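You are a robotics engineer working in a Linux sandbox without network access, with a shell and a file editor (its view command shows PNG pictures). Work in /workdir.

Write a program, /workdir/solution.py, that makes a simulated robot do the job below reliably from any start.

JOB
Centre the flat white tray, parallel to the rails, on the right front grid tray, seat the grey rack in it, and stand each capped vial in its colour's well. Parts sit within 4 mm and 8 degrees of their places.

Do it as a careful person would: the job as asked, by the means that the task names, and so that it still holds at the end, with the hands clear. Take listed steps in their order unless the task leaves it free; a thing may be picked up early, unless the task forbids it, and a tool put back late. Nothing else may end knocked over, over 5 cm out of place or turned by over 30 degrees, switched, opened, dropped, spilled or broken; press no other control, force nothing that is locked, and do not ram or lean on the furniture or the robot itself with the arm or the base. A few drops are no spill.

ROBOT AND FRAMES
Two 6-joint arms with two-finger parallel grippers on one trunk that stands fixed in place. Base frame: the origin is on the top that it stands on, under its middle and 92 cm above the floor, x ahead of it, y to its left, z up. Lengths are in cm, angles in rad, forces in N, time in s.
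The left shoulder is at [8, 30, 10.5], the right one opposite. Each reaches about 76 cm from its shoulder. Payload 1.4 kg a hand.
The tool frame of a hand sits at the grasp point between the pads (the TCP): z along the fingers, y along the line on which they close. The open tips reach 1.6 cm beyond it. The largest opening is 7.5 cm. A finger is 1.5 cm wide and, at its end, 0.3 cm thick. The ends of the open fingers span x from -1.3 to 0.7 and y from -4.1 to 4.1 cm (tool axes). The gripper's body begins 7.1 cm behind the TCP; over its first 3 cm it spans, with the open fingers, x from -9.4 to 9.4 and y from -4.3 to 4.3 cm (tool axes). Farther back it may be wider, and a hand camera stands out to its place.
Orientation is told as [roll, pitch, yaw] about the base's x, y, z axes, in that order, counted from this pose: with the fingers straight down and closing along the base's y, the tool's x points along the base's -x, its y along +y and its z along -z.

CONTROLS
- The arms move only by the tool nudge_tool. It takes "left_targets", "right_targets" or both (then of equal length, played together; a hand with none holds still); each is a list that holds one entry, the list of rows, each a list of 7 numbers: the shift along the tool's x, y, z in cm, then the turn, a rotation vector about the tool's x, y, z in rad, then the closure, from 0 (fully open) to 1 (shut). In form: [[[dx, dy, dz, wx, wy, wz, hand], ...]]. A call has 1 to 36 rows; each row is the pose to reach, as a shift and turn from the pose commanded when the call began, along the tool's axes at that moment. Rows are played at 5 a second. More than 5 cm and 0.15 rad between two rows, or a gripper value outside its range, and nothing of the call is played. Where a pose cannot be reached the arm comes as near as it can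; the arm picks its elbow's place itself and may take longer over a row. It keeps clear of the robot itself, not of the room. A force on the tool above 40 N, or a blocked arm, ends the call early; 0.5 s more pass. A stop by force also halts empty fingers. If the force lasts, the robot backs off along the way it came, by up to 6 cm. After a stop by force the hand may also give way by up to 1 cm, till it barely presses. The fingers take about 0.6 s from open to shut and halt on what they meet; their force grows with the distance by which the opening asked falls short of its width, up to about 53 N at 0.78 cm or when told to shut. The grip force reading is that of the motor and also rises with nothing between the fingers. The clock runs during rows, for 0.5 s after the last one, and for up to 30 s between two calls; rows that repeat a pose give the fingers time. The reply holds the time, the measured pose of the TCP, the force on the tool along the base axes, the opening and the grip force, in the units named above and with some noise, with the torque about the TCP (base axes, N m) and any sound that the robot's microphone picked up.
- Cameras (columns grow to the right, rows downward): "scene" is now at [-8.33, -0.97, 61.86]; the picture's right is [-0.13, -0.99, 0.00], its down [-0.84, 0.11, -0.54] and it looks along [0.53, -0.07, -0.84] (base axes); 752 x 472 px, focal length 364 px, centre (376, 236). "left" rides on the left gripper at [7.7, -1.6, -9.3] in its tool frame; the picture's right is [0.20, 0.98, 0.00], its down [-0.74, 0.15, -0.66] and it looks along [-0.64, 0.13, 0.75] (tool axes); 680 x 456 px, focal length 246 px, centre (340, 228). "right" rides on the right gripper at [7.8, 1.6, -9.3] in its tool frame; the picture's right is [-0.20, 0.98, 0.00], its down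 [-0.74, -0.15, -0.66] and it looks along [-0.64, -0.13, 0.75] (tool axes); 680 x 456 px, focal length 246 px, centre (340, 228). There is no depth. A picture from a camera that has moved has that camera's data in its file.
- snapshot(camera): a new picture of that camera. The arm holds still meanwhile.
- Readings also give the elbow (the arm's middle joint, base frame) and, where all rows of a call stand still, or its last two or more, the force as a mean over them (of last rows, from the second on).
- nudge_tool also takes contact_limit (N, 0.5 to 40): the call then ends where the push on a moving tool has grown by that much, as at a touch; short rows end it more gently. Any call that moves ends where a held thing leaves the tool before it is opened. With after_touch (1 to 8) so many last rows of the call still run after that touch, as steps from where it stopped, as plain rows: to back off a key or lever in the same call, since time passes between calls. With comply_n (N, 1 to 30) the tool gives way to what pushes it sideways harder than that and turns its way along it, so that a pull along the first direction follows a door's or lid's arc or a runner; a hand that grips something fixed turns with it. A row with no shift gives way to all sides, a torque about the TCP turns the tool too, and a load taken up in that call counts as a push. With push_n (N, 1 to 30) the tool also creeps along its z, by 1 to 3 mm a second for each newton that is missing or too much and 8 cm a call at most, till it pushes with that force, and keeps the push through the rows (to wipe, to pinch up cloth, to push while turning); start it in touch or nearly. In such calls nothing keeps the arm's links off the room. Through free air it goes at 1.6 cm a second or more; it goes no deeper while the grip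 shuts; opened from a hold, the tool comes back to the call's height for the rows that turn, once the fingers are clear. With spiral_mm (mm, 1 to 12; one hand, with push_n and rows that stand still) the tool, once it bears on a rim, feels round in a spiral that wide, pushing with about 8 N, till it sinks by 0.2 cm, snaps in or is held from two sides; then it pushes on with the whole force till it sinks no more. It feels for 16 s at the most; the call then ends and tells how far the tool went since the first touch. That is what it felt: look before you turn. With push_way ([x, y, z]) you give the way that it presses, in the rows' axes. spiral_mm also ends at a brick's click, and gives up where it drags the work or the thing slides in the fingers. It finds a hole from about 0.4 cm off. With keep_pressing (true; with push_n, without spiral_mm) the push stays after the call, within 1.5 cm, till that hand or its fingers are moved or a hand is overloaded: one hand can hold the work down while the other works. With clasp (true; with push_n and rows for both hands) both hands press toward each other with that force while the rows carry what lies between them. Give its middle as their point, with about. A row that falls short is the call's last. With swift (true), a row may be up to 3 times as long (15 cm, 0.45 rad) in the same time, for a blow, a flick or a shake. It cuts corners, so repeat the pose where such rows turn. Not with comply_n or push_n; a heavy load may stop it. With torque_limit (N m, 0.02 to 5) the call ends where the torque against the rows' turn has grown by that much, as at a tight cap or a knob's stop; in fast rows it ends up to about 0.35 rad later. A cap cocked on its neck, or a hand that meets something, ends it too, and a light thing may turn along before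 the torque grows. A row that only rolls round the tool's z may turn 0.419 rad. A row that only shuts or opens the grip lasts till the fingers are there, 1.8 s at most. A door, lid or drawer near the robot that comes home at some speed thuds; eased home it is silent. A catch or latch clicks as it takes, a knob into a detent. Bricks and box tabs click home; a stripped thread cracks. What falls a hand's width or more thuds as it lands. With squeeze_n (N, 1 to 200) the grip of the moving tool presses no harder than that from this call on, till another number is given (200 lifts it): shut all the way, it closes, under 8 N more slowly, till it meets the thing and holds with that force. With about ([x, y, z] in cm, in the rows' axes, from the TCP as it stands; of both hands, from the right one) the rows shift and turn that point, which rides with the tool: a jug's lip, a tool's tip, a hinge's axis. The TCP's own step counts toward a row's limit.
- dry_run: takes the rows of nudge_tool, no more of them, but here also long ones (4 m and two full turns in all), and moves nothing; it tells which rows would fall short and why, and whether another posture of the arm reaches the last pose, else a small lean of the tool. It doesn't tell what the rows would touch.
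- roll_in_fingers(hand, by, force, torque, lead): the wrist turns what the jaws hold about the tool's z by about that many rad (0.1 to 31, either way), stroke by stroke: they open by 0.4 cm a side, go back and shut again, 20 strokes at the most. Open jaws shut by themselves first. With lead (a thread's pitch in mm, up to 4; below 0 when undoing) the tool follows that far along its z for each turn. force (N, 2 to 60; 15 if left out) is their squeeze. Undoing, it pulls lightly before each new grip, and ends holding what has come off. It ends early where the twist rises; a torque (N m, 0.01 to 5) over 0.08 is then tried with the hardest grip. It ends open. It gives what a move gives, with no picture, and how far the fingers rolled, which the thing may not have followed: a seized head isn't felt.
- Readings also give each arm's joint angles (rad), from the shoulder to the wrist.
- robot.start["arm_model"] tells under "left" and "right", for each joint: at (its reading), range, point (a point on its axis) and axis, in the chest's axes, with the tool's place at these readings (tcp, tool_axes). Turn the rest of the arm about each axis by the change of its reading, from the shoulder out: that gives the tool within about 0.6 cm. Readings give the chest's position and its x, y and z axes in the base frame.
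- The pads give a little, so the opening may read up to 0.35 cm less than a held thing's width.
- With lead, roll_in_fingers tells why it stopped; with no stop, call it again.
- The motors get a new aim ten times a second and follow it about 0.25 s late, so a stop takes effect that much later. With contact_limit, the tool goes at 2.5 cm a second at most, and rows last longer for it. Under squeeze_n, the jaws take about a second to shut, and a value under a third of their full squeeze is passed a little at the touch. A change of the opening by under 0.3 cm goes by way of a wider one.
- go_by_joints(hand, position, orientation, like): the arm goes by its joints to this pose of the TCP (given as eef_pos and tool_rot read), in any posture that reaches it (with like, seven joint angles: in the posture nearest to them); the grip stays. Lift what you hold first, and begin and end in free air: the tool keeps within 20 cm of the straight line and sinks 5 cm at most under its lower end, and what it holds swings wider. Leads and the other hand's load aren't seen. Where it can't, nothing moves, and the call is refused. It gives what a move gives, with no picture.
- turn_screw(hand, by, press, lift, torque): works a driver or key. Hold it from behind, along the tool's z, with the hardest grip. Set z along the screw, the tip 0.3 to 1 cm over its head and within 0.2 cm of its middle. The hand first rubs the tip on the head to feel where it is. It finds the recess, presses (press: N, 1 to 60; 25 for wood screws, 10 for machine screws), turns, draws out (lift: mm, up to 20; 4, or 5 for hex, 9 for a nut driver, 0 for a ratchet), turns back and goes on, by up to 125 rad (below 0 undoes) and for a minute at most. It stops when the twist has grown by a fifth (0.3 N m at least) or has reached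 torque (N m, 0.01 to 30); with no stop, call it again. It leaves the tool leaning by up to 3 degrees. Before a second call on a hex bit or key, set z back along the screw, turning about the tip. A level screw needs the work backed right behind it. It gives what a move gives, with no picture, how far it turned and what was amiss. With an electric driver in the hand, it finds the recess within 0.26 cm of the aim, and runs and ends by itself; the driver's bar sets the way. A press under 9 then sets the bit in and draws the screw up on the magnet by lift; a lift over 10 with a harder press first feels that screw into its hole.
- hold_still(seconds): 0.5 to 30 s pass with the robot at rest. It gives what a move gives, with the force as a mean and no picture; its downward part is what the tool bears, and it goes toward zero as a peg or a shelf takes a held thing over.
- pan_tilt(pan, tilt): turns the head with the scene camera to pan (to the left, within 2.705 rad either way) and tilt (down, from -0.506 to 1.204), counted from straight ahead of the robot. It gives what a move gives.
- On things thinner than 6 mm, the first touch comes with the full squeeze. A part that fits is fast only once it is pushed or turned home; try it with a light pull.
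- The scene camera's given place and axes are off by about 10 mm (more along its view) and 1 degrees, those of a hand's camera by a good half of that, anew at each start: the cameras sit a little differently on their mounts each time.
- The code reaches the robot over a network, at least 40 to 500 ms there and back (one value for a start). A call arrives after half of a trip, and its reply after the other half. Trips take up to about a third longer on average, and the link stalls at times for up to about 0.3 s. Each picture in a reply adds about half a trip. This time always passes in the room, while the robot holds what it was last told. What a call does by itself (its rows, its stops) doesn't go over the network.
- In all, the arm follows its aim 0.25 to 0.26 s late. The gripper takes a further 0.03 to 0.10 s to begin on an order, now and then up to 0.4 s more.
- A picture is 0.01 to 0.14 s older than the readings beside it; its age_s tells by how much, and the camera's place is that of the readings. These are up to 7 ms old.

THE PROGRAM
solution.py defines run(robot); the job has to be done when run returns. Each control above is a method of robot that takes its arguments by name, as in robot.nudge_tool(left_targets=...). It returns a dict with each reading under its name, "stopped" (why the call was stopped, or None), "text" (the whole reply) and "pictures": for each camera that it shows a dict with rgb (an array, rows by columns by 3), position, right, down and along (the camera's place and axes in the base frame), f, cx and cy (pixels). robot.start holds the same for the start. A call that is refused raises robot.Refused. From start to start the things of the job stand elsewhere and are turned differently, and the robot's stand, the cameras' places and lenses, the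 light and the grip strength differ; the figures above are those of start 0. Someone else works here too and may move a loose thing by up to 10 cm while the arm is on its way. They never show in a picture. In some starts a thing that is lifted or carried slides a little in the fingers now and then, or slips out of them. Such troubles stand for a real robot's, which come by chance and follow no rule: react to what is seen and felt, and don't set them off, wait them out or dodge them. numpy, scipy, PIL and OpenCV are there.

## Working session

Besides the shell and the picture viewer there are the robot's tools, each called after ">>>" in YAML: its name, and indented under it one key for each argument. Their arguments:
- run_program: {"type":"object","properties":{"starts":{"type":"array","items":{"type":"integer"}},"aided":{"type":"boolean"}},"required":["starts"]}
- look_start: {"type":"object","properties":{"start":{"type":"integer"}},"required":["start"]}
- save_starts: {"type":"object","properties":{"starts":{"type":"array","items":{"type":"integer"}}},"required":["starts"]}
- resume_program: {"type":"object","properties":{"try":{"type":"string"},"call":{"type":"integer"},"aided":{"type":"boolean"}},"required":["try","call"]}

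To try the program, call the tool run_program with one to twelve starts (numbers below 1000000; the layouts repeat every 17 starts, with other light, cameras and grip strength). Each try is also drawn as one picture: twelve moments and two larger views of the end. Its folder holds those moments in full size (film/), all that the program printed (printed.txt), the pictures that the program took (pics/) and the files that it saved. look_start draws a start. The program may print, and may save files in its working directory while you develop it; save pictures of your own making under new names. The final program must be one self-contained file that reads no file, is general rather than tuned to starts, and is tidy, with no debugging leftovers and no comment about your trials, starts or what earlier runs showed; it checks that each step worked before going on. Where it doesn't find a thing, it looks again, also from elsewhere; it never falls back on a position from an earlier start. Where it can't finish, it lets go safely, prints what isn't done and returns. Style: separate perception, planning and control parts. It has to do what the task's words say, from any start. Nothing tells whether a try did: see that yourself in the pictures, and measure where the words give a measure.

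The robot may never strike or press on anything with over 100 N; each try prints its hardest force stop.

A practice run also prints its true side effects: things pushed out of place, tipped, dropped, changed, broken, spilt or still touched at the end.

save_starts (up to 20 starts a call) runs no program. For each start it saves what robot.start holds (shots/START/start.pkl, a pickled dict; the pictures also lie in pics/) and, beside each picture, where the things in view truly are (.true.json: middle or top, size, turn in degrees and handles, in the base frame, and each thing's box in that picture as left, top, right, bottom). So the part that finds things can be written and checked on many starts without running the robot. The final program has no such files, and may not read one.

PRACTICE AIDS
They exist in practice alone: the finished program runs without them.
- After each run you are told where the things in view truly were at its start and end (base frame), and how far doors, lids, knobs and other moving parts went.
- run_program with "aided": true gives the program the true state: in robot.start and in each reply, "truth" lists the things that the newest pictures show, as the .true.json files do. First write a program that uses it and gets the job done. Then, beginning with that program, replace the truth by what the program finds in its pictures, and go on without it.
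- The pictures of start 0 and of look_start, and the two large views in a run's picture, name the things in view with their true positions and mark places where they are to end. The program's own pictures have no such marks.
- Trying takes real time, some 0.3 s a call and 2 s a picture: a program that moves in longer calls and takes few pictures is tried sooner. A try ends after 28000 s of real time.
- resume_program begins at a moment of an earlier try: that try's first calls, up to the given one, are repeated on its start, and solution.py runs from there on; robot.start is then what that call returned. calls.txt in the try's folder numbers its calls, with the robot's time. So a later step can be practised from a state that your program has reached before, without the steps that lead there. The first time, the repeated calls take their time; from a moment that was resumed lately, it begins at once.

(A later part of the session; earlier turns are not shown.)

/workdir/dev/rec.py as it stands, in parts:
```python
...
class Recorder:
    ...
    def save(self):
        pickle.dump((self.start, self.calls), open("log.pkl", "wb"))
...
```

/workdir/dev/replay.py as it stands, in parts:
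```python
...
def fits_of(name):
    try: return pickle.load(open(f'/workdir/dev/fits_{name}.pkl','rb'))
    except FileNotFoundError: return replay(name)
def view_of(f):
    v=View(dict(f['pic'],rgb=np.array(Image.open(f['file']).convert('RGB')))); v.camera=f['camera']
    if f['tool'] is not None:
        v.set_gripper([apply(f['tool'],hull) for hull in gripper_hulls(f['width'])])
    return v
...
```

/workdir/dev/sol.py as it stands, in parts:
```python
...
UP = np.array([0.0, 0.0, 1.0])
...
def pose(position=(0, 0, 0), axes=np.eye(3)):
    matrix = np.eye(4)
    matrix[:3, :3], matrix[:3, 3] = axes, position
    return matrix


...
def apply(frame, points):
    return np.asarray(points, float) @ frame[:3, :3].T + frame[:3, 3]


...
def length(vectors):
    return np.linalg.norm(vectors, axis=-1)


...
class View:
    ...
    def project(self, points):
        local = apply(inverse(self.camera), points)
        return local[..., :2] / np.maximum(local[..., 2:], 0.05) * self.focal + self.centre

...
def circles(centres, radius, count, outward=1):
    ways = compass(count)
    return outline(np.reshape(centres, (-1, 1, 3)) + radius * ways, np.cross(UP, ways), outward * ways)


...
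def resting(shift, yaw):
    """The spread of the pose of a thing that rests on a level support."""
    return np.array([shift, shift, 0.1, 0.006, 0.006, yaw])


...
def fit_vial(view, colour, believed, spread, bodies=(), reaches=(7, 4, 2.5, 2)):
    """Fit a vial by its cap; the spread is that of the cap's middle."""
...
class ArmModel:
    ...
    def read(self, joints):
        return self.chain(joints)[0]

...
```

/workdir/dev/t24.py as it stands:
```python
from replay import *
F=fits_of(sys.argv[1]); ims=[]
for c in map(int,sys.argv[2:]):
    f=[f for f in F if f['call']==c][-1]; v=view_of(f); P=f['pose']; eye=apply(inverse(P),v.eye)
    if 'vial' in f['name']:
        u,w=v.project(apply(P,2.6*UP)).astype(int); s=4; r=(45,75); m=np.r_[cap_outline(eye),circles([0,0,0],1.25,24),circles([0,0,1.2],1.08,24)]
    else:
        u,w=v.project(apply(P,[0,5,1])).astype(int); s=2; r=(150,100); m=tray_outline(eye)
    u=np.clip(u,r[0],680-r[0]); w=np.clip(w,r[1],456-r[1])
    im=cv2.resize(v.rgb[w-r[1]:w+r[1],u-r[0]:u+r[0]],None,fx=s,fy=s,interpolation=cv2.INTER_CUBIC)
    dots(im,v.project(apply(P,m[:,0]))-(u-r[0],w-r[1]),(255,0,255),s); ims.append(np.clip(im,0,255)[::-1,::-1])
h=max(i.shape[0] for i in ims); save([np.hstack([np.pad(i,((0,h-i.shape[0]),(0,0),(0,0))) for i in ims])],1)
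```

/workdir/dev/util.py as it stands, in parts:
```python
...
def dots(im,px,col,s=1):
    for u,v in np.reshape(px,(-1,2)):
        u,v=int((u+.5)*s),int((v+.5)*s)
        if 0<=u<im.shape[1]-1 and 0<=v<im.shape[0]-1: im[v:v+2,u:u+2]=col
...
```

```bash
cd /workdir/runs; grep -h learn 012_start[2347]/trace.txt | awk 'NR%2==0'; echo; tail -n +17 012_start2/trace.txt | cut -c1-150 | tr -s ' '; echo; tail -n +17 012_start4/trace.txt | cut -c1-150| tr -s ' '
```

```text
26   learn [0.9 2.1 2.3 1.5 1.8 1.4 1.  1.1 0.8] [-1.3   0.52 -0.09] [ 0.1 -0.6  0.8  0.2  0.5 -0.  -0.1  1.3 -2.1]
46   learn [0.9 1.3 2.1 1.1 1.6 1.5 1.4 1.  1.6] [-3.08  0.55 -1.61] [-0.5 -1.1 -1.3  0.9  0.2 -2.7 -4.1 -2.   4. ]
26   learn [0.7 1.  0.9 1.9 1.3 1.4 0.9 0.9 0.8] [ 2.59  0.03 -0.44] [ 0.1 -0.5 -1.1 -0.7  0.1 -0.   2.9  0.9  1.7]
46   learn [ 0.6  1.2  0.6  0.6  0.8  1.1  0.7  0.5 18.3] [ 1.81 -0.28 -0.17] [-0.6 -0.2  0.1 -1.1 -0.4  0.5 -0.  -1.8 -3.4]
26   learn [0.6 1.2 0.5 0.7 1.9 0.8 1.4 0.9 0.6] [-0.51  0.   -0.14] [ 0.1 -0.9  0.7 -0.4  0.5  0.2 -0.3 -2.5 -0. ]
46   learn [0.9 1.4 1.1 2.2 1.1 2.1 1.3 1.1 4. ] [-1.08 -0.86 -0.46] [ 0.2 -0.7 -0.7  0.1  0.2 -1.  -1.1 -3.   6.1]
26   learn [1.6 1.3 1.1 0.8 1.  0.7 0.4 0.9 0.4] [ 1.32 -0.76 -0.12] [ 0.  -1.  -0.2 -0.8  0.5  0.1 -0.5  0.8  3.2]
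46   learn [ 1.2  1.6  1.6  2.3  2.1  1.   1.1  1.1 10.4] [ 2.03 -0.88 -0.33] [-0.4 -0.7  0.8 -0.5 -0.1  0.   0.9 -0.8 -4.4]

53 fit white [ -0.28 -29.42 0.02 -0.01 -0.21 -0.09] 148 0.73 T [ -0.3 -29.4] z0.9 f0.0 y0 t0
54 reach 0.12 [ 0.1 -0.05 -0.03] bias [ 2. -4. 4. 4. 1. -1.]
55 fit white [ -0.22 -29.41 0. -0.1 -0.26 -0.2 ] 122 0.62 T [ -0.3 -29.4] z0.9 f0.0 y0 t0
56 lower [-0.11 0. 0. ] z 2.81 [0.0, 0.1, -0.6]
57 fit white [ -0.1 -29.39 -0.01 -0.18 -0.29 -0.25] 72 0.49 T [ -0.3 -29.4] z0.9 f0.0 y0 t0
58 set_opening 7.5 6.54 0.1
59 fit white [ -0.28 -29.29 0.04 -0.2 -1.24 -0.16] 82 0.51 T [ -0.5 -29.4] z0.9 f0.0 y0 t0
61 fit white [ -0.69 -29.2 1.92 -0.18 -0.67 -0.2 ] 77 0.49 T [ -0.8 -29.4] z2.7 f1.6 y0 t2
61 put right ----
63 fit white [-0.43 -0.52 4.35 -1.31 0.76 -0.07] 86 0.53 T [-0.6 -1. ] z5.1 f3.7 y0 t3
63 seen_pose [ 0.24 0.16 0.1 0.21 0.2 -0.04]
67 reach 0.1 [-0.05 0.03 -0.05] bias [ 1. -17. -9. -3. -19. 2.]
68 fit white [ 0.19 0.17 3.44 0.18 0.03 -0.14] 84 0.52 T [ 0.1 -0.3] z4.3 f3.1 y0 t3
68 seen_pose [ 0.18 0.16 0.04 0.3 0.12 -0. ]
74 reach 0.05 [0.2 0.05 0.1 ] bias [ 2. -18. -5. -3. -19. 2.]
75 fit white [ 0.36 0.28 3.46 -0. -0.09 0.37] 81 0.51 T [ 0.2 -0.3] z4.3 f3.0 y0 t3
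75 seen_pose [0.22 0.19 0.1 0.34 0.08 0.05]
76 lower [ 0.09 -0.01 0.48] z 5.5 [3.0, 0.9, -0.7]
77 fit white [ 0.32 0.21 3.12 -0.29 -0.26 0.08] 84 0.54 T [ 0.1 -0.3] z4.0 f2.7 y0 t2
78 set_opening 5.4 5.41 0.0
80 set_opening 7.5 7.51 0.1
83 seen_pose [-0.08 -0.21 0.01 -0.12 -0.02 -0.12]
83 fit white [-0.55 0.6 3.51 -0.44 1.75 -0.46] 248 0.72 T [ 0. -0.3] z3.7 f2.8 y0 t0
84 may_take True [-0.01 -0.11 2.44 1.05 1.27 1.16]
84 pick right grey rack ==========
86 fit grey [-25.61 -13.62 0.24 0.28 0.1 16.77] 312 1.0 T [-25.7 -13.6] z1.2 f0.0 y17 t0
87 reach 0.12 [ 0.02 0.02 -0.02] bias [-1. -5. -3. 5. 0. -7.]
88 fit grey [-25.41 -13.65 0.18 0.25 0.17 16.67] 276 1.0 T [-25.7 -13.6] z1.2 f0.0 y17 t0
89 lower [-0.12 -0.02 -0.06] z 2.93 [0.3, -0.8, -0.6]
90 fit grey [-25.25 -13.72 0.09 0.29 0.28 16.47] 230 1.0 T [-25.7 -13.6] z1.2 f0.0 y17 t0
91 set_opening 0 4.68 52.9
92 fit grey [-25.46 -13.78 0.09 0.3 0.37 16.42] 219 0.99 T [-25.9 -13.6] z1.2 f0.0 y17 t0
94 fit grey [-25.69 -13.93 3. -0.2 0.03 16.67] 218 0.99 T [-26. -13.8] z4.0 f2.6 y17 t1
94 put right ----
96 fit grey [-0.59 0.1 6.63 -1.65 1.98 -0.5 ] 204 0.92 T [-0.8 0.1] z7.7 f6.0 y0 t3
96 seen_pose [ 0.15 0.15 0.09 0.25 0.24 -0.02]
97 reach 0.1 [-0.01 -0.08 -0.13] bias [ 1. -12. -3. -4. -21. -2.]
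98 fit grey [-0.38 0.64 5.17 -0.58 2.16 -0.42] 201 0.91 T [-0.6 0.5] z6.3 f4.8 y0 t2
98 seen_pose [0.2 0.18 0.06 0.33 0.17 0.03]
104 reach 0.05 [-0.01 -0.03 -0.14] bias [ 1. -15. -9. -2. -18. -2.]
105 fit grey [-0.33 0.73 5.14 -0.08 1.99 -0.17] 203 0.92 T [-0.5 0.7] z6.3 f4.9 y0 t2
105 seen_pose [0.18 0.15 0.04 0.28 0.17 0.12]
106 lower [ 0.05 -0.01 0.55] z 6.63 [1.1, -0.1, -1.3]
107 fit grey [-0.27 0.76 4.4 0.09 1.67 -0.39] 207 0.94 T [-0.5 0.7] z5.6 f4.2 y0 t2
108 set_opening 5.8 5.79 0.2
110 set_opening 7.5 7.5 0.1
113 seen_pose False

52 fit white [ -0.46 -29.03 -0.03 0.43 0.21 -0.09] 107 0.99 T [ -0.3 -29.4] z0.9 f0.0 y0 t0
55 reach 0.12 [ 0.08 0.08 -0.03] bias [ 3. 6. -5. 10. 3. -3.]
56 fit white [ -0.27 -28.93 -0.09 0.37 0.22 0.08] 58 0.73 T [ -0.3 -29.4] z0.9 f0.0 y0 t0
57 lower [-0.13 -0.06 -0. ] z 2.71 [-1.6, -0.1, -0.4]
58 fit white [ -0.28 -28.93 -0.08 0.24 0.23 0.03] 30 0.44 T [ -0.3 -29.4] z0.9 f0.0 y0 t0
59 set_opening 7.5 6.5 0.0
60 fit white [ -0.38 -28.94 -0.02 -0.03 -3.2 0.11] 49 0.43 T [ -0.4 -29.4] z0.9 f0.0 y0 t0
62 fit white [ -0.93 -29. 1.84 -0.48 -3.66 0.36] 63 0.52 T [ -0.9 -29.4] z2.7 f1.5 y0 t2
62 put right ----
64 fit white [-0.28 -0.39 4.14 -0.88 -2.43 -0.2 ] 60 0.48 T [-0.2 -0.9] z4.8 f3.4 y-1 t6
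64 seen_pose False
64 recover !!!!!!!! (Trouble('grid not seen'),)
66 put right ----
68 fit white [-0.02 -0.25 4.95 0.99 -4.36 -1.09] 70 0.54 T [ 0.1 -0.7] z5.5 f3.7 y-2 t6
68 seen_pose False
68 recover !!!!!!!! (Trouble('grid not seen'),)
70 put right ----
72 fit white [ 0.19 0.15 5.57 2.55 -6.01 -1.71] 72 0.56 T [ 0.2 -0.3] z6.1 f3.8 y-2 t7
72 seen_pose False
72 recover !!!!!!!! (Trouble('grid not seen'),)
74 put right ----
76 fit white [-0.01 0.2 5.17 3.21 -6.02 -2.28] 75 0.58 T [ 0. -0.2] z5.6 f3.2 y-2 t8
76 seen_pose [ 0.07 0.36 0.21 0.2 -0.13 0. ]
82 recover !!!!!!!! (Trouble('the right hand fell short of its aim'),)
```

```bash
cd /workdir/runs; awk '/red vial ====/{f=1} f' 012_start7/trace.txt | cut -c1-150 | tr -s ' ' | head -90
```

```text
113 pick left red vial ==========
117 fit red [-30.57 14.36 -0.08 0.09 -0.02 -0. ] 40 1.0 T [-30.5 14.6] z2.6 f0.0 y266 t0
118 reach 0.12 [ 0.12 -0.01 -0.01] bias [ 5. -7. 0. -1. 4. 3.]
119 fit red [-30.61 14.34 -0.13 0.12 -0.02 -0. ] 40 1.0 T [-30.5 14.6] z2.6 f0.0 y266 t0
120 lower [-0.06 0.1 0.01] z 3.92 [0.4, -1.5, 0.1]
121 fit red [-30.62 14.28 -0.09 0.02 0.05 0. ] 36 0.9 T [-30.5 14.6] z2.6 f0.0 y266 t0
122 set_opening 0 2.28 26.4
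123 fit red [ -30.7 14.35 -0.07 -0.05 0.05 -119.94] 18 0.75 T [-30.6 14.6] z2.6 f0.0 y265 t0
125 fit red [ -30.73 14.39 3. -0.07 -0.24 -119.92] 17 0.71 T [-30.6 14.7] z5.7 f3.1 y265 t0
125 put left ----
128 fit red [ -0.09 11.42 8.29 0.24 -0.55 -29.93] 13 0.54 T [-0.2 11.5] z11.2 f8.5 y-5 t1
128 fit grey [ 0.06 0.27 3.21 -0.04 -0.2 -0.05] 323 1.0 T [0.1 0.3] z4.5 f3.3 y0 t0
134 reach 0.1 [-0.06 -0.01 0.06] bias [ 0. -0. -11. 3. 4. -3.]
135 fit red [ -0.03 11.52 6.29 -0.11 -0.04 -29.93] 19 0.79 T [-0.2 11.6] z9.1 f6.4 y-5 t0
135 fit grey [ 0.14 0.28 3.3 -0.12 -0.26 -0.06] 317 1.0 T [0.1 0.3] z4.5 f3.3 y0 t0
137 reach 0.05 [-0.02 -0.01 -0.03] bias [ 0. 5. -5. -1. 3. -1.]
138 fit red [ 0.1 11.53 6.26 0. -0.39 -30.14] 20 0.83 T [ 0. 11.6] z9.0 f6.4 y-5 t1
138 fit grey [ 0.1 0.28 3.28 -0.01 -0.27 -0.08] 317 1.0 T [0.1 0.3] z4.5 f3.3 y0 t0
139 lower [-0.04 0. -0.04] z 8.83 [2.3, -1.8, 1.1]
140 lower [-0.07 0.01 0.48] z 7.43 [-1.0, 1.7, 2.2]
141 fit red [ 0.08 11.53 3.95 -0.08 -0.32 -29.89] 14 0.58 T [ 0. 11.6] z6.7 f4.1 y-5 t0
142 set_opening 3.4 3.39 0.1
144 fit red [ 0.25 11.57 3.85 -0.27 -0.08 90.06] 40 1.0 T [ 0. 11.6] z6.7 f4.1 y-5 t0
145 may_take False [1.25 0.39 1.69 0.86 2.06 1.28]
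146 may_take False [1.24 0.32 1.8 0.68 1.99 0.98]
147 may_take False [1.21 0.26 1.88 0.55 1.89 0.7 ]
148 may_take False [1.18 0.23 1.94 0.46 1.76 0.43]
149 may_take True [1.15 0.21 1.96 0.42 1.62 0.17]
149 pick right orange vial ==========
154 fit orange [-23.27 13.66 -0.11 -0.1 0.06 0.01] 37 0.93 T [-23.3 13.6] z2.6 f0.0 y89 t0
155 reach 0.12 [-0.04 0. 0.02] bias [ 1. 0. -1. -0. 3. 1.]
156 fit orange [-23.15 13.64 -0.13 -0.07 -0.04 0.01] 38 0.95 T [-23.3 13.6] z2.6 f0.0 y89 t0
157 lower [-0.06 0.02 0.13] z 3.92 [0.6, 0.7, 0.4]
158 fit orange [-23.09 13.61 -0.08 0.09 -0.17 0. ] 34 0.85 T [-23.3 13.6] z2.6 f0.0 y89 t0
159 set_opening 0 2.26 26.8
160 fit orange [-23.18 13.67 -0.06 -0. -0.23 60.12] 15 0.6 T [-23.4 13.6] z2.6 f0.0 y89 t0
162 fit orange [-23.29 13.53 2.52 -0.32 0.21 60.11] 19 0.76 T [-23.4 13.5] z5.2 f2.6 y89 t0
162 put right ----
164 fit orange [ 0.05 6.85 7.8 -0.23 0.11 59.95] 19 0.76 T [0. 6.8] z10.5 f7.8 y88 t0
164 fit grey [ 0.1 0.24 3.29 0.21 -0.15 0.07] 156 1.0 T [0.1 0.3] z4.5 f3.3 y0 t0
170 reach 0.1 [-0.01 0.03 0.09] bias [ 2. 3. 0. -4. 3. -4.]
171 fit orange [ 0.06 7. 6.4 0.38 -0.32 60.26] 20 0.8 T [0. 7.] z9.1 f6.5 y88 t1
171 fit grey [ 0.12 0.19 3.24 0.22 -0.11 -0.01] 154 1.0 T [0.1 0.3] z4.5 f3.3 y0 t0
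177 reach 0.05 [-0.05 0.02 -0.13] bias [ 2. -1. -12. 5. 0. -0.]
178 fit orange [ 0.05 6.93 6.14 0.08 -0.17 60.21] 19 0.76 T [0. 6.9] z8.8 f6.2 y88 t0
178 fit grey [ 0.07 0.23 3.29 0.15 -0.17 0.04] 156 1.0 T [0.1 0.3] z4.5 f3.3 y0 t0
179 lower [0.04 0.05 0.28] z 8.97 [1.7, 0.7, 0.8]
180 lower [0.09 0.04 0.56] z 7.57 [1.0, -0.1, 2.0]
181 fit orange [ 0.22 6.97 4.04 0.21 -0.55 60.18] 18 0.72 T [0.1 7. ] z6.7 f4.1 y88 t0
182 set_opening 3.4 3.4 0.1
184 fit orange [ 0.24 7.09 3.96 0.34 -0.32 0.07] 34 0.85 T [0.1 7. ] z6.7 f4.1 y88 t0
185 may_take True [1.38 0.02 2.17 0.48 1.85 0.61]
185 pick right yellow vial ==========
187 fit yellow [-31.03 9.96 -0.13 -0.08 0.09 0.01] 37 0.93 T [-31.1 9.8] z2.6 f0.0 y-3 t0
188 reach 0.12 [ 0.08 -0.06 0.14] bias [ 2. -3. 2. -3. 5. -0.]
189 fit yellow [-30.98 9.98 -0.15 -0.04 0.02 0.01] 34 0.85 T [-31.1 9.8] z2.6 f0.0 y-3 t0
190 lower [-0.01 -0.08 0.02] z 3.9 [0.5, -1.5, -1.0]
191 fit yellow [-30.94 9.99 -0.08 0.02 -0.14 0.01] 25 0.62 T [-31.1 9.8] z2.6 f0.0 y-3 t0
192 set_opening 0 2.36 26.8
193 fit yellow [-30.93 9.99 -0.06 -0.05 -0.17 45.19] 15 0.56 T [-31.1 9.8] z2.6 f0.0 y-3 t0
195 fit yellow [-30.95 9.8 2.72 -0.23 -0.13 45.16] 16 0.59 T [-31.1 9.6] z5.4 f2.8 y-3 t0
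195 put right ----
197 fit yellow [ 0.04 2.33 8.34 -0.04 -0.36 59.88] 14 0.52 T [-0.2 2.2] z11.1 f8.5 y11 t0
197 fit grey [ 0.11 0.18 3.27 0.18 -0.07 -0.03] 183 1.0 T [0.1 0.3] z4.5 f3.3 y0 t0
199 reach 0.1 [ 0.03 0.08 -0.01] bias [ 2. 1. -5. -0. 2. -4.]
200 fit yellow [ 0.13 2.5 6.27 0.33 -0.3 60.13] 16 0.59 T [0. 2.4] z9.0 f6.3 y12 t1
200 fit grey [ 0.11 0.17 3.29 0.16 -0.15 -0.08] 179 1.0 T [0.1 0.3] z4.5 f3.3 y0 t0
206 reach 0.05 [-0.03 -0.01 -0.08] bias [ 3. 3. -4. -1. 1. -5.]
207 fit yellow [ 0.08 2.4 6.23 0.07 -0.04 59.9 ] 15 0.56 T [0. 2.3] z8.9 f6.3 y11 t1
207 fit grey [ 0.06 0.23 3.28 0.25 -0.14 -0.02] 182 1.0 T [0.1 0.3] z4.5 f3.3 y0 t0
208 lower [0.09 0.1 0.1 ] z 8.89 [-0.8, -0.2, 0.3]
209 lower [0.14 0.15 0.51] z 7.49 [1.7, 1.5, 4.8]
210 fit yellow [ 0.28 2.58 4.01 0.18 -0.75 60.08] 15 0.56 T [0.1 2.5] z6.7 f4.1 y11 t0
211 set_opening 3.4 3.36 0.0
213 fit yellow [ 0.29 2.68 3.94 0.36 -0.54 14.89] 32 0.8 T [0.1 2.5] z6.7 f4.1 y11 t0
214 may_take False [1.5 0.74 1.15 0.81 1.9 0.73]
215 may_take False [1.48 0.68 1.25 0.69 1.78 0.46]
216 may_take False [ 1.4 0.69 1.24 0.7 1.36 -0.3 ]
217 may_take False [ 1.38 0.74 1.14 0.82 1.24 -0.57]
218 may_take True [1.52 0.82 1. 0.99 2. 1.01]
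218 pick right green vial ==========
220 fit green [-33.29 29.05 -0.14 -0.06 0.13 0.01] 30 0.75 T [-33.3 29. ] z2.6 f0.0 y19 t0
222 reach 0.12 [-0.02 -0.04 0.04] bias [ 2. 8. -17. 9. 4. -1.]
223 fit green [-33.11 29.15 -0.11 -0.05 0.08 0.01] 33 0.82 T [-33.3 29. ] z2.6 f0.0 y19 t0
224 lower [0. 0.2 0.33] z 3.93 [0.1, 2.6, 1.8]
225 fit green [-33.07 29.12 -0.02 0.01 -0.02 0.01] 29 0.72 T [-33.3 29. ] z2.6 f0.0 y19 t0
226 set_opening 0 2.31 27.1
227 fit green [-33.2 29.3 -0.04 0.01 -0.04 30.35] 14 0.56 T [-33.4 29.3] z2.6 f0.0 y19 t0
229 fit green [-33.17 29.3 3.11 -0.08 -0.01 30.35] 15 0.6 T [-33.4 29.3] z5.8 f3.2 y19 t0
229 put right ----
```

```bash
cd /workdir/dev; grep may_take ../runs/012_start4/trace.txt; python replay.py 012_start4 58 60 64 76 | tail -1; for s in 3 7; do awk '/white tray ====/{f=1} /grey rack ====/{f=0} f' ../runs/012_start$s/trace.txt | grep -E "fit|seen" | tail -n 12| cut -c1-150 | tr -s ' '; echo; done
```

```text
47   may_take True [-0.19  0.63  1.42  1.16  1.46  1.26]
white tray the right hand fell short of its aim
57 fit white [ -0.38 -29.63 0.11 -0. -0.23 0.19] 139 0.78 T [ -0.3 -29.4] z0.9 f0.0 y0 t0
59 fit white [ -0.5 -29.63 0.11 0. -0.13 -0. ] 142 0.77 T [ -0.4 -29.4] z0.9 f0.0 y0 t0
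61 fit white [ -0.78 -29.56 2.45 0.1 1.09 -0.06] 138 0.75 T [ -0.6 -29.4] z3.2 f2.1 y0 t1
63 fit white [-0.42 -0.31 3.66 -1.31 2.31 0.15] 129 0.7 T [-0.3 -0.1] z4.5 f3.0 y0 t3
63 seen_pose [ 0. -0.06 0.12 -0.02 0.15 0.04]
67 fit white [ 0. -0.06 3.44 -0.15 0.15 0.24] 124 0.68 T [0.1 0.1] z4.3 f3.3 y0 t1
67 seen_pose [-0. -0.08 0.1 0.05 0.1 0.07]
71 fit white [-0. -0.08 3.56 0.03 -0.13 0.16] 120 0.65 T [0.1 0. ] z4.5 f3.5 y0 t0
71 seen_pose [-0.04 -0.05 0.11 0.05 0.11 0.12]
73 fit white [ 0.09 -0.15 2.93 0.05 0.16 0.08] 124 0.67 T [0.1 0. ] z3.8 f2.8 y0 t0
78 seen_pose [ 0.05 -0.05 0.03 -0.17 -0.15 -0.03]
78 fit white [ 0.09 -0.04 2.7 -0.01 -0.16 0. ] 298 0.93 T [0.1 0. ] z3.7 f2.8 y0 t0

56 fit white [ -0.43 -29.83 0.14 0.28 -0.11 -0.14] 120 0.75 T [ -0.3 -29.4] z0.9 f0.0 y0 t0
58 fit white [ -0.38 -29.88 0.15 0.4 -0.02 0.04] 126 0.74 T [ -0.3 -29.4] z0.9 f0.0 y0 t0
60 fit white [ -0.84 -29.73 2.21 0.48 1.55 -0.07] 123 0.73 T [ -0.7 -29.3] z2.9 f1.8 y0 t2
62 fit white [-0.23 0.12 4.45 -0.48 1.02 0.24] 115 0.68 T [-0.2 0.4] z5.4 f4.1 y0 t1
62 seen_pose [ 0.03 -0.16 0.07 -0.09 0.19 -0.03]
65 fit white [ 0.04 -0.2 3.59 0.24 0.46 -0.03] 113 0.66 T [0.1 0.1] z4.5 f3.5 y0 t0
65 seen_pose [-0.01 -0.09 0.09 -0.1 -0.13 -0.05]
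72 fit white [ 0.1 -0.03 3.63 0.56 -0.5 0.16] 117 0.69 T [0.1 0.3] z4.6 f3.6 y0 t1
72 seen_pose [ 0.04 -0.17 0.06 -0.05 -0.05 -0.11]
74 fit white [ 0.03 0.03 2.92 0.06 -0.23 -0.14] 115 0.68 T [0.1 0.3] z3.8 f2.8 y0 t1
79 seen_pose [-0.01 0.01 -0. -0.16 -0.19 -0.13]
79 fit white [ 0.04 0.2 2.73 0.1 -0.38 -0.1 ] 324 0.96 T [0.1 0.3] z3.7 f2.8 y0 t0
```

View /workdir/pics/a.png

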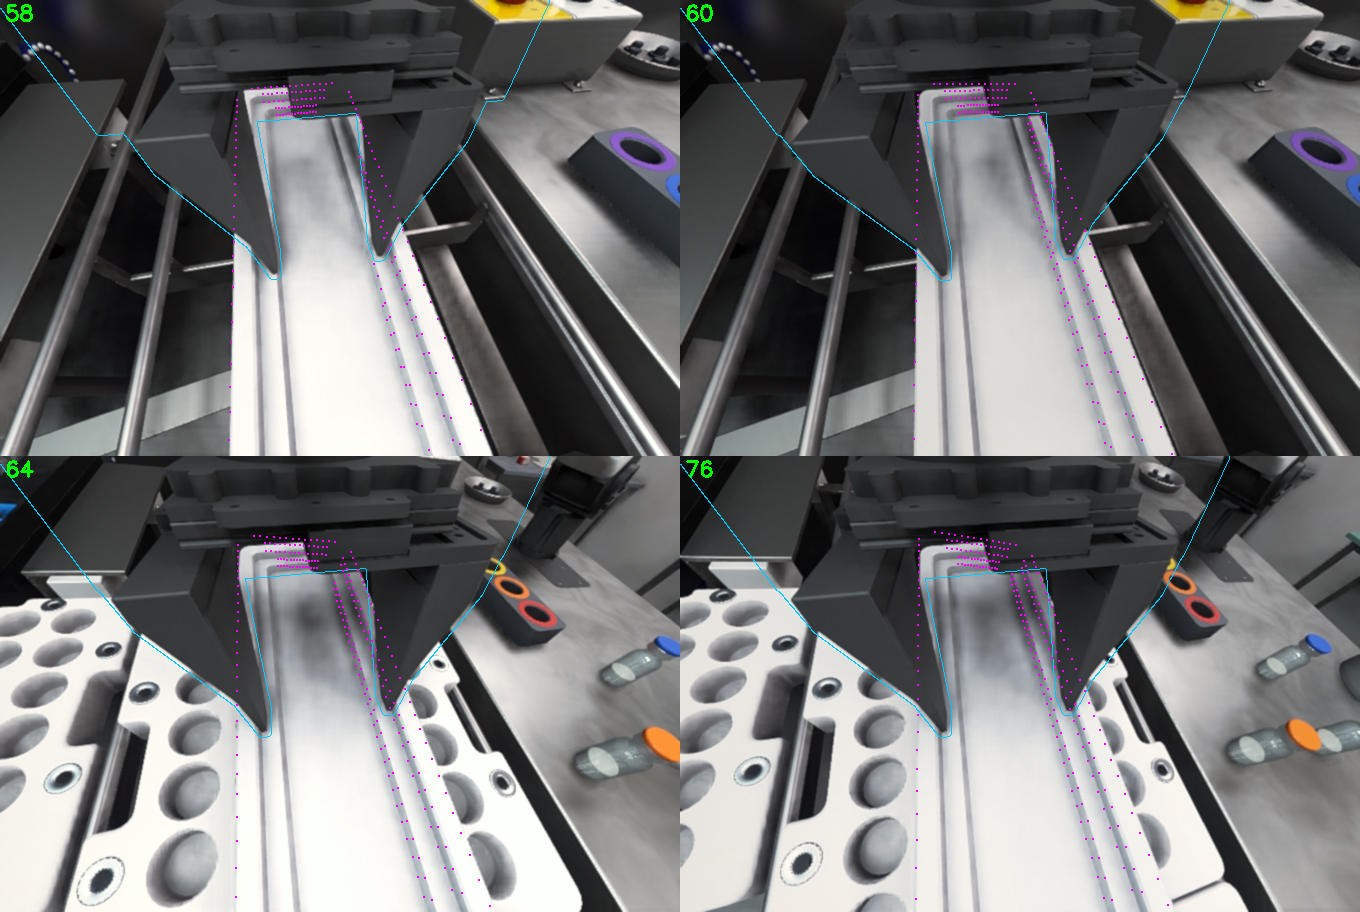

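```bash
cd /workdir/dev; grep -B3 -m1 recover ../runs/012_start3/trace.txt | tr -s ' ';  grep -B3 -m1 recover ../runs/012_start7/trace.txt | tr -s ' '; (python -c "from replay import *; fits_of('012_start3')" &  python -c "from replay import *; fits_of('012_start7')"; wait); python - <<'E'
import re
s=open('t24.py').read()
s=s.replace("F=fits_of(sys.argv[1]); ims=[]\nfor c in map(int,sys.argv[2:]):\n","ims=[]\nfor c in sys.argv[1:]:\n    if '_' in c: F=fits_of(c); continue\n    c=int(c)\n").replace("s=4; r=(45,75)","s=3; r=(45,75)")
open('t24.py','w').write(s)
E
python t24.py 012_start3 $(grep -m1 recover ../runs/012_start3/trace.txt | cut -d' ' -f1) 012_start7 231 128 178 207
```

```text
158 fit orange [-23.62 3.57 2.69 0.53 -0.41 29.84] 18 0.72 T [-23.5 3.7] z5.3 f2.7 y-2 t0
158 put left ----
161 fit orange [ -0.03 6.64 7.88 0.43 0.48 -90.49] 8 0.32 T [-0.1 6.7] z10.5 f7.9 y238 t1
161 recover !!!!!!!! (Trouble('not seen in hand'),)
229 fit green [-33.17 29.3 3.11 -0.08 -0.01 30.35] 15 0.6 T [-33.4 29.3] z5.8 f3.2 y19 t0
229 put right ----
232 fit green [ 0.28 -1.95 8.36 0.03 -0.18 60.06] 3 0.12 T [ 0.2 -2. ] z11.0 f8.4 y48 t0
232 recover !!!!!!!! (Trouble('not seen in hand'),)
orange vial not seen in hand
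orange vial not seen in hand
orange vial not seen in hand
orange vial not seen in hand
green vial not seen in hand
green vial not seen in hand
green vial not seen in hand
green vial not seen in handTraceback (most recent call last):
  File "/workdir/dev/t24.py", line 6, in <module>
    f=[f for f in F if f['call']==c][-1]; v=view_of(f); P=f['pose']; eye=apply(inverse(P),v.eye)
      ~~~~~~~~~~~~~~~~~~~~~~~~~~~~~~^^^^
IndexError: list index out of range
```

View /workdir/pics/a.png

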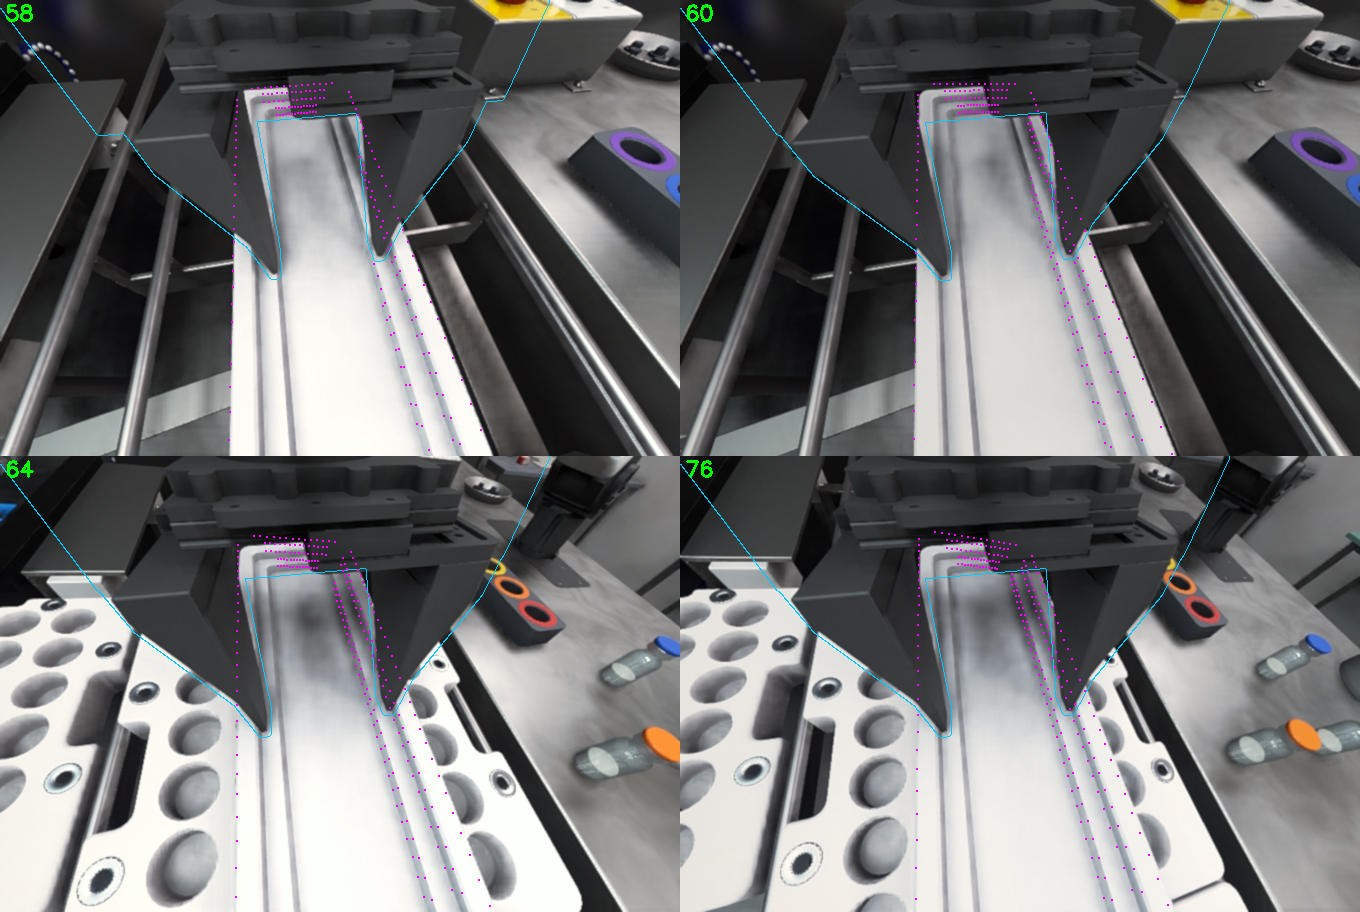

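```bash
cd /workdir/dev; python t24.py 012_start3 161 012_start7 232 128 178 207 && echo ok
```

```text
ok
```

View /workdir/pics/a.png

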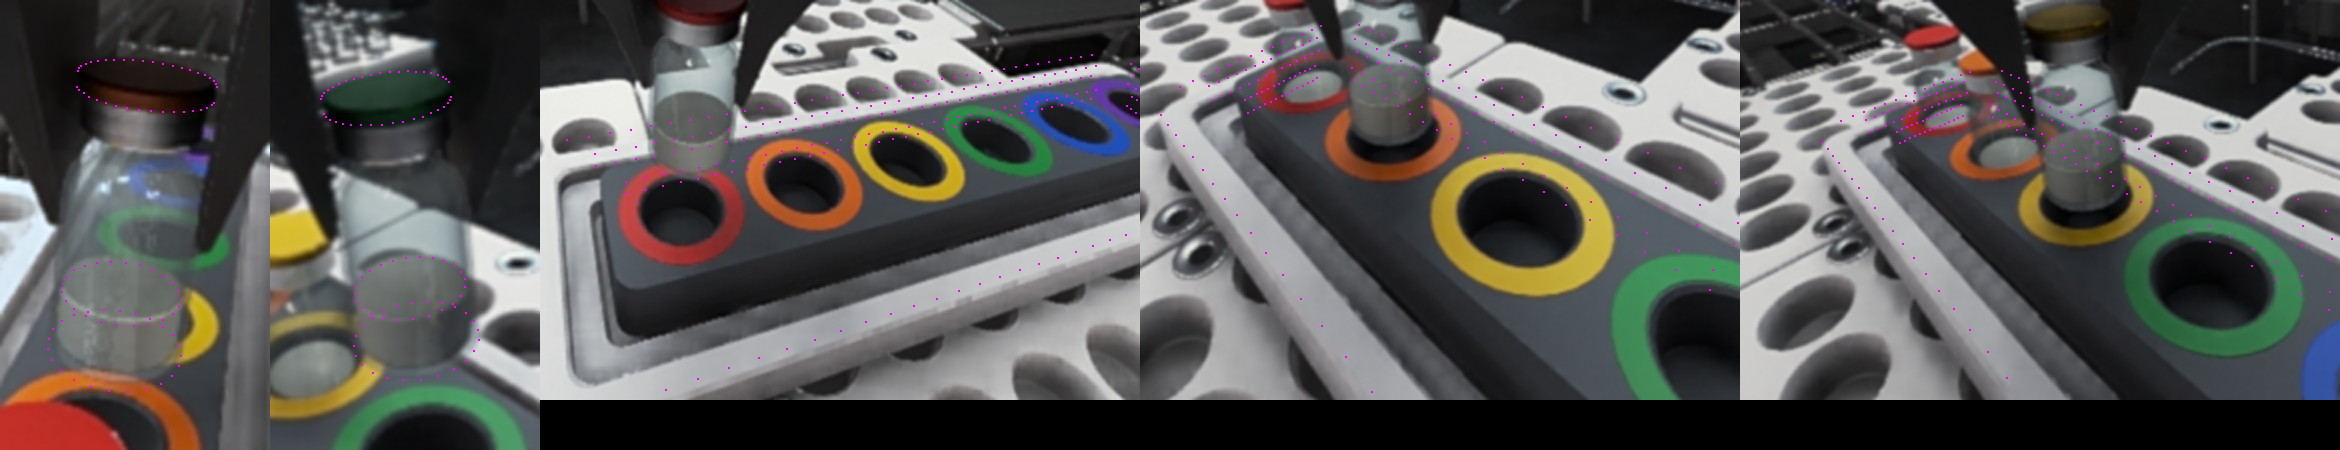

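```bash
cd /workdir/dev; cat > t25.py <<'E'
from replay import *
ims=[]
for run,c,col in (('011',123,'purple'),('011',121,'blue'),('012_start7',121,'red'),('012_start7',178,'orange')):
    f=[f for f in fits_of(run) if f['call']==c and 'vial' in f['name']][-1]; v=view_of(f)
    if f['name'].startswith(col): P=f['pose']
    else:
        P=pose(np.r_[np.array(f['truth'][col]['centre'][:2])-f['truth']['central']['centre'][:2],0]); P=fit_vial(v,col,P,resting(.3,.01),(),(12,7,4,2)).pose
    u,w=v.project(apply(P,2.6*UP)).astype(int); d=length(v.eye-apply(P,2.6*UP)); r=(int(520/d),int(800/d)); s=600/(2*r[1])
    big=np.pad(v.rgb,((200,200),(200,200),(0,0)))
    im=cv2.resize(big[200+w-r[1]:200+w+r[1],200+u-r[0]:200+u+r[0]],None,fx=s,fy=s,interpolation=cv2.INTER_CUBIC); im=255*(np.clip(im,0,255)/255)**.7
    for z,rad,cc in((5.21,1.14,(255,0,255)),(4.99,1.14,(255,0,255)),(4.3,1.02,(0,255,0)),(1.2,1.08,(255,0,0)),(0.15,1.08,(255,255,0)),(3.4,1.25,(0,255,255))):
        dots(im,v.project(apply(P,circles([0,0,z],rad,36)[:,0]))-(u-r[0],w-r[1]),cc,s)
    ims.append(im[::-1,::-1][:599])
save([np.hstack(ims)],1)
E
python t25.py
```

```text
(no output)
```

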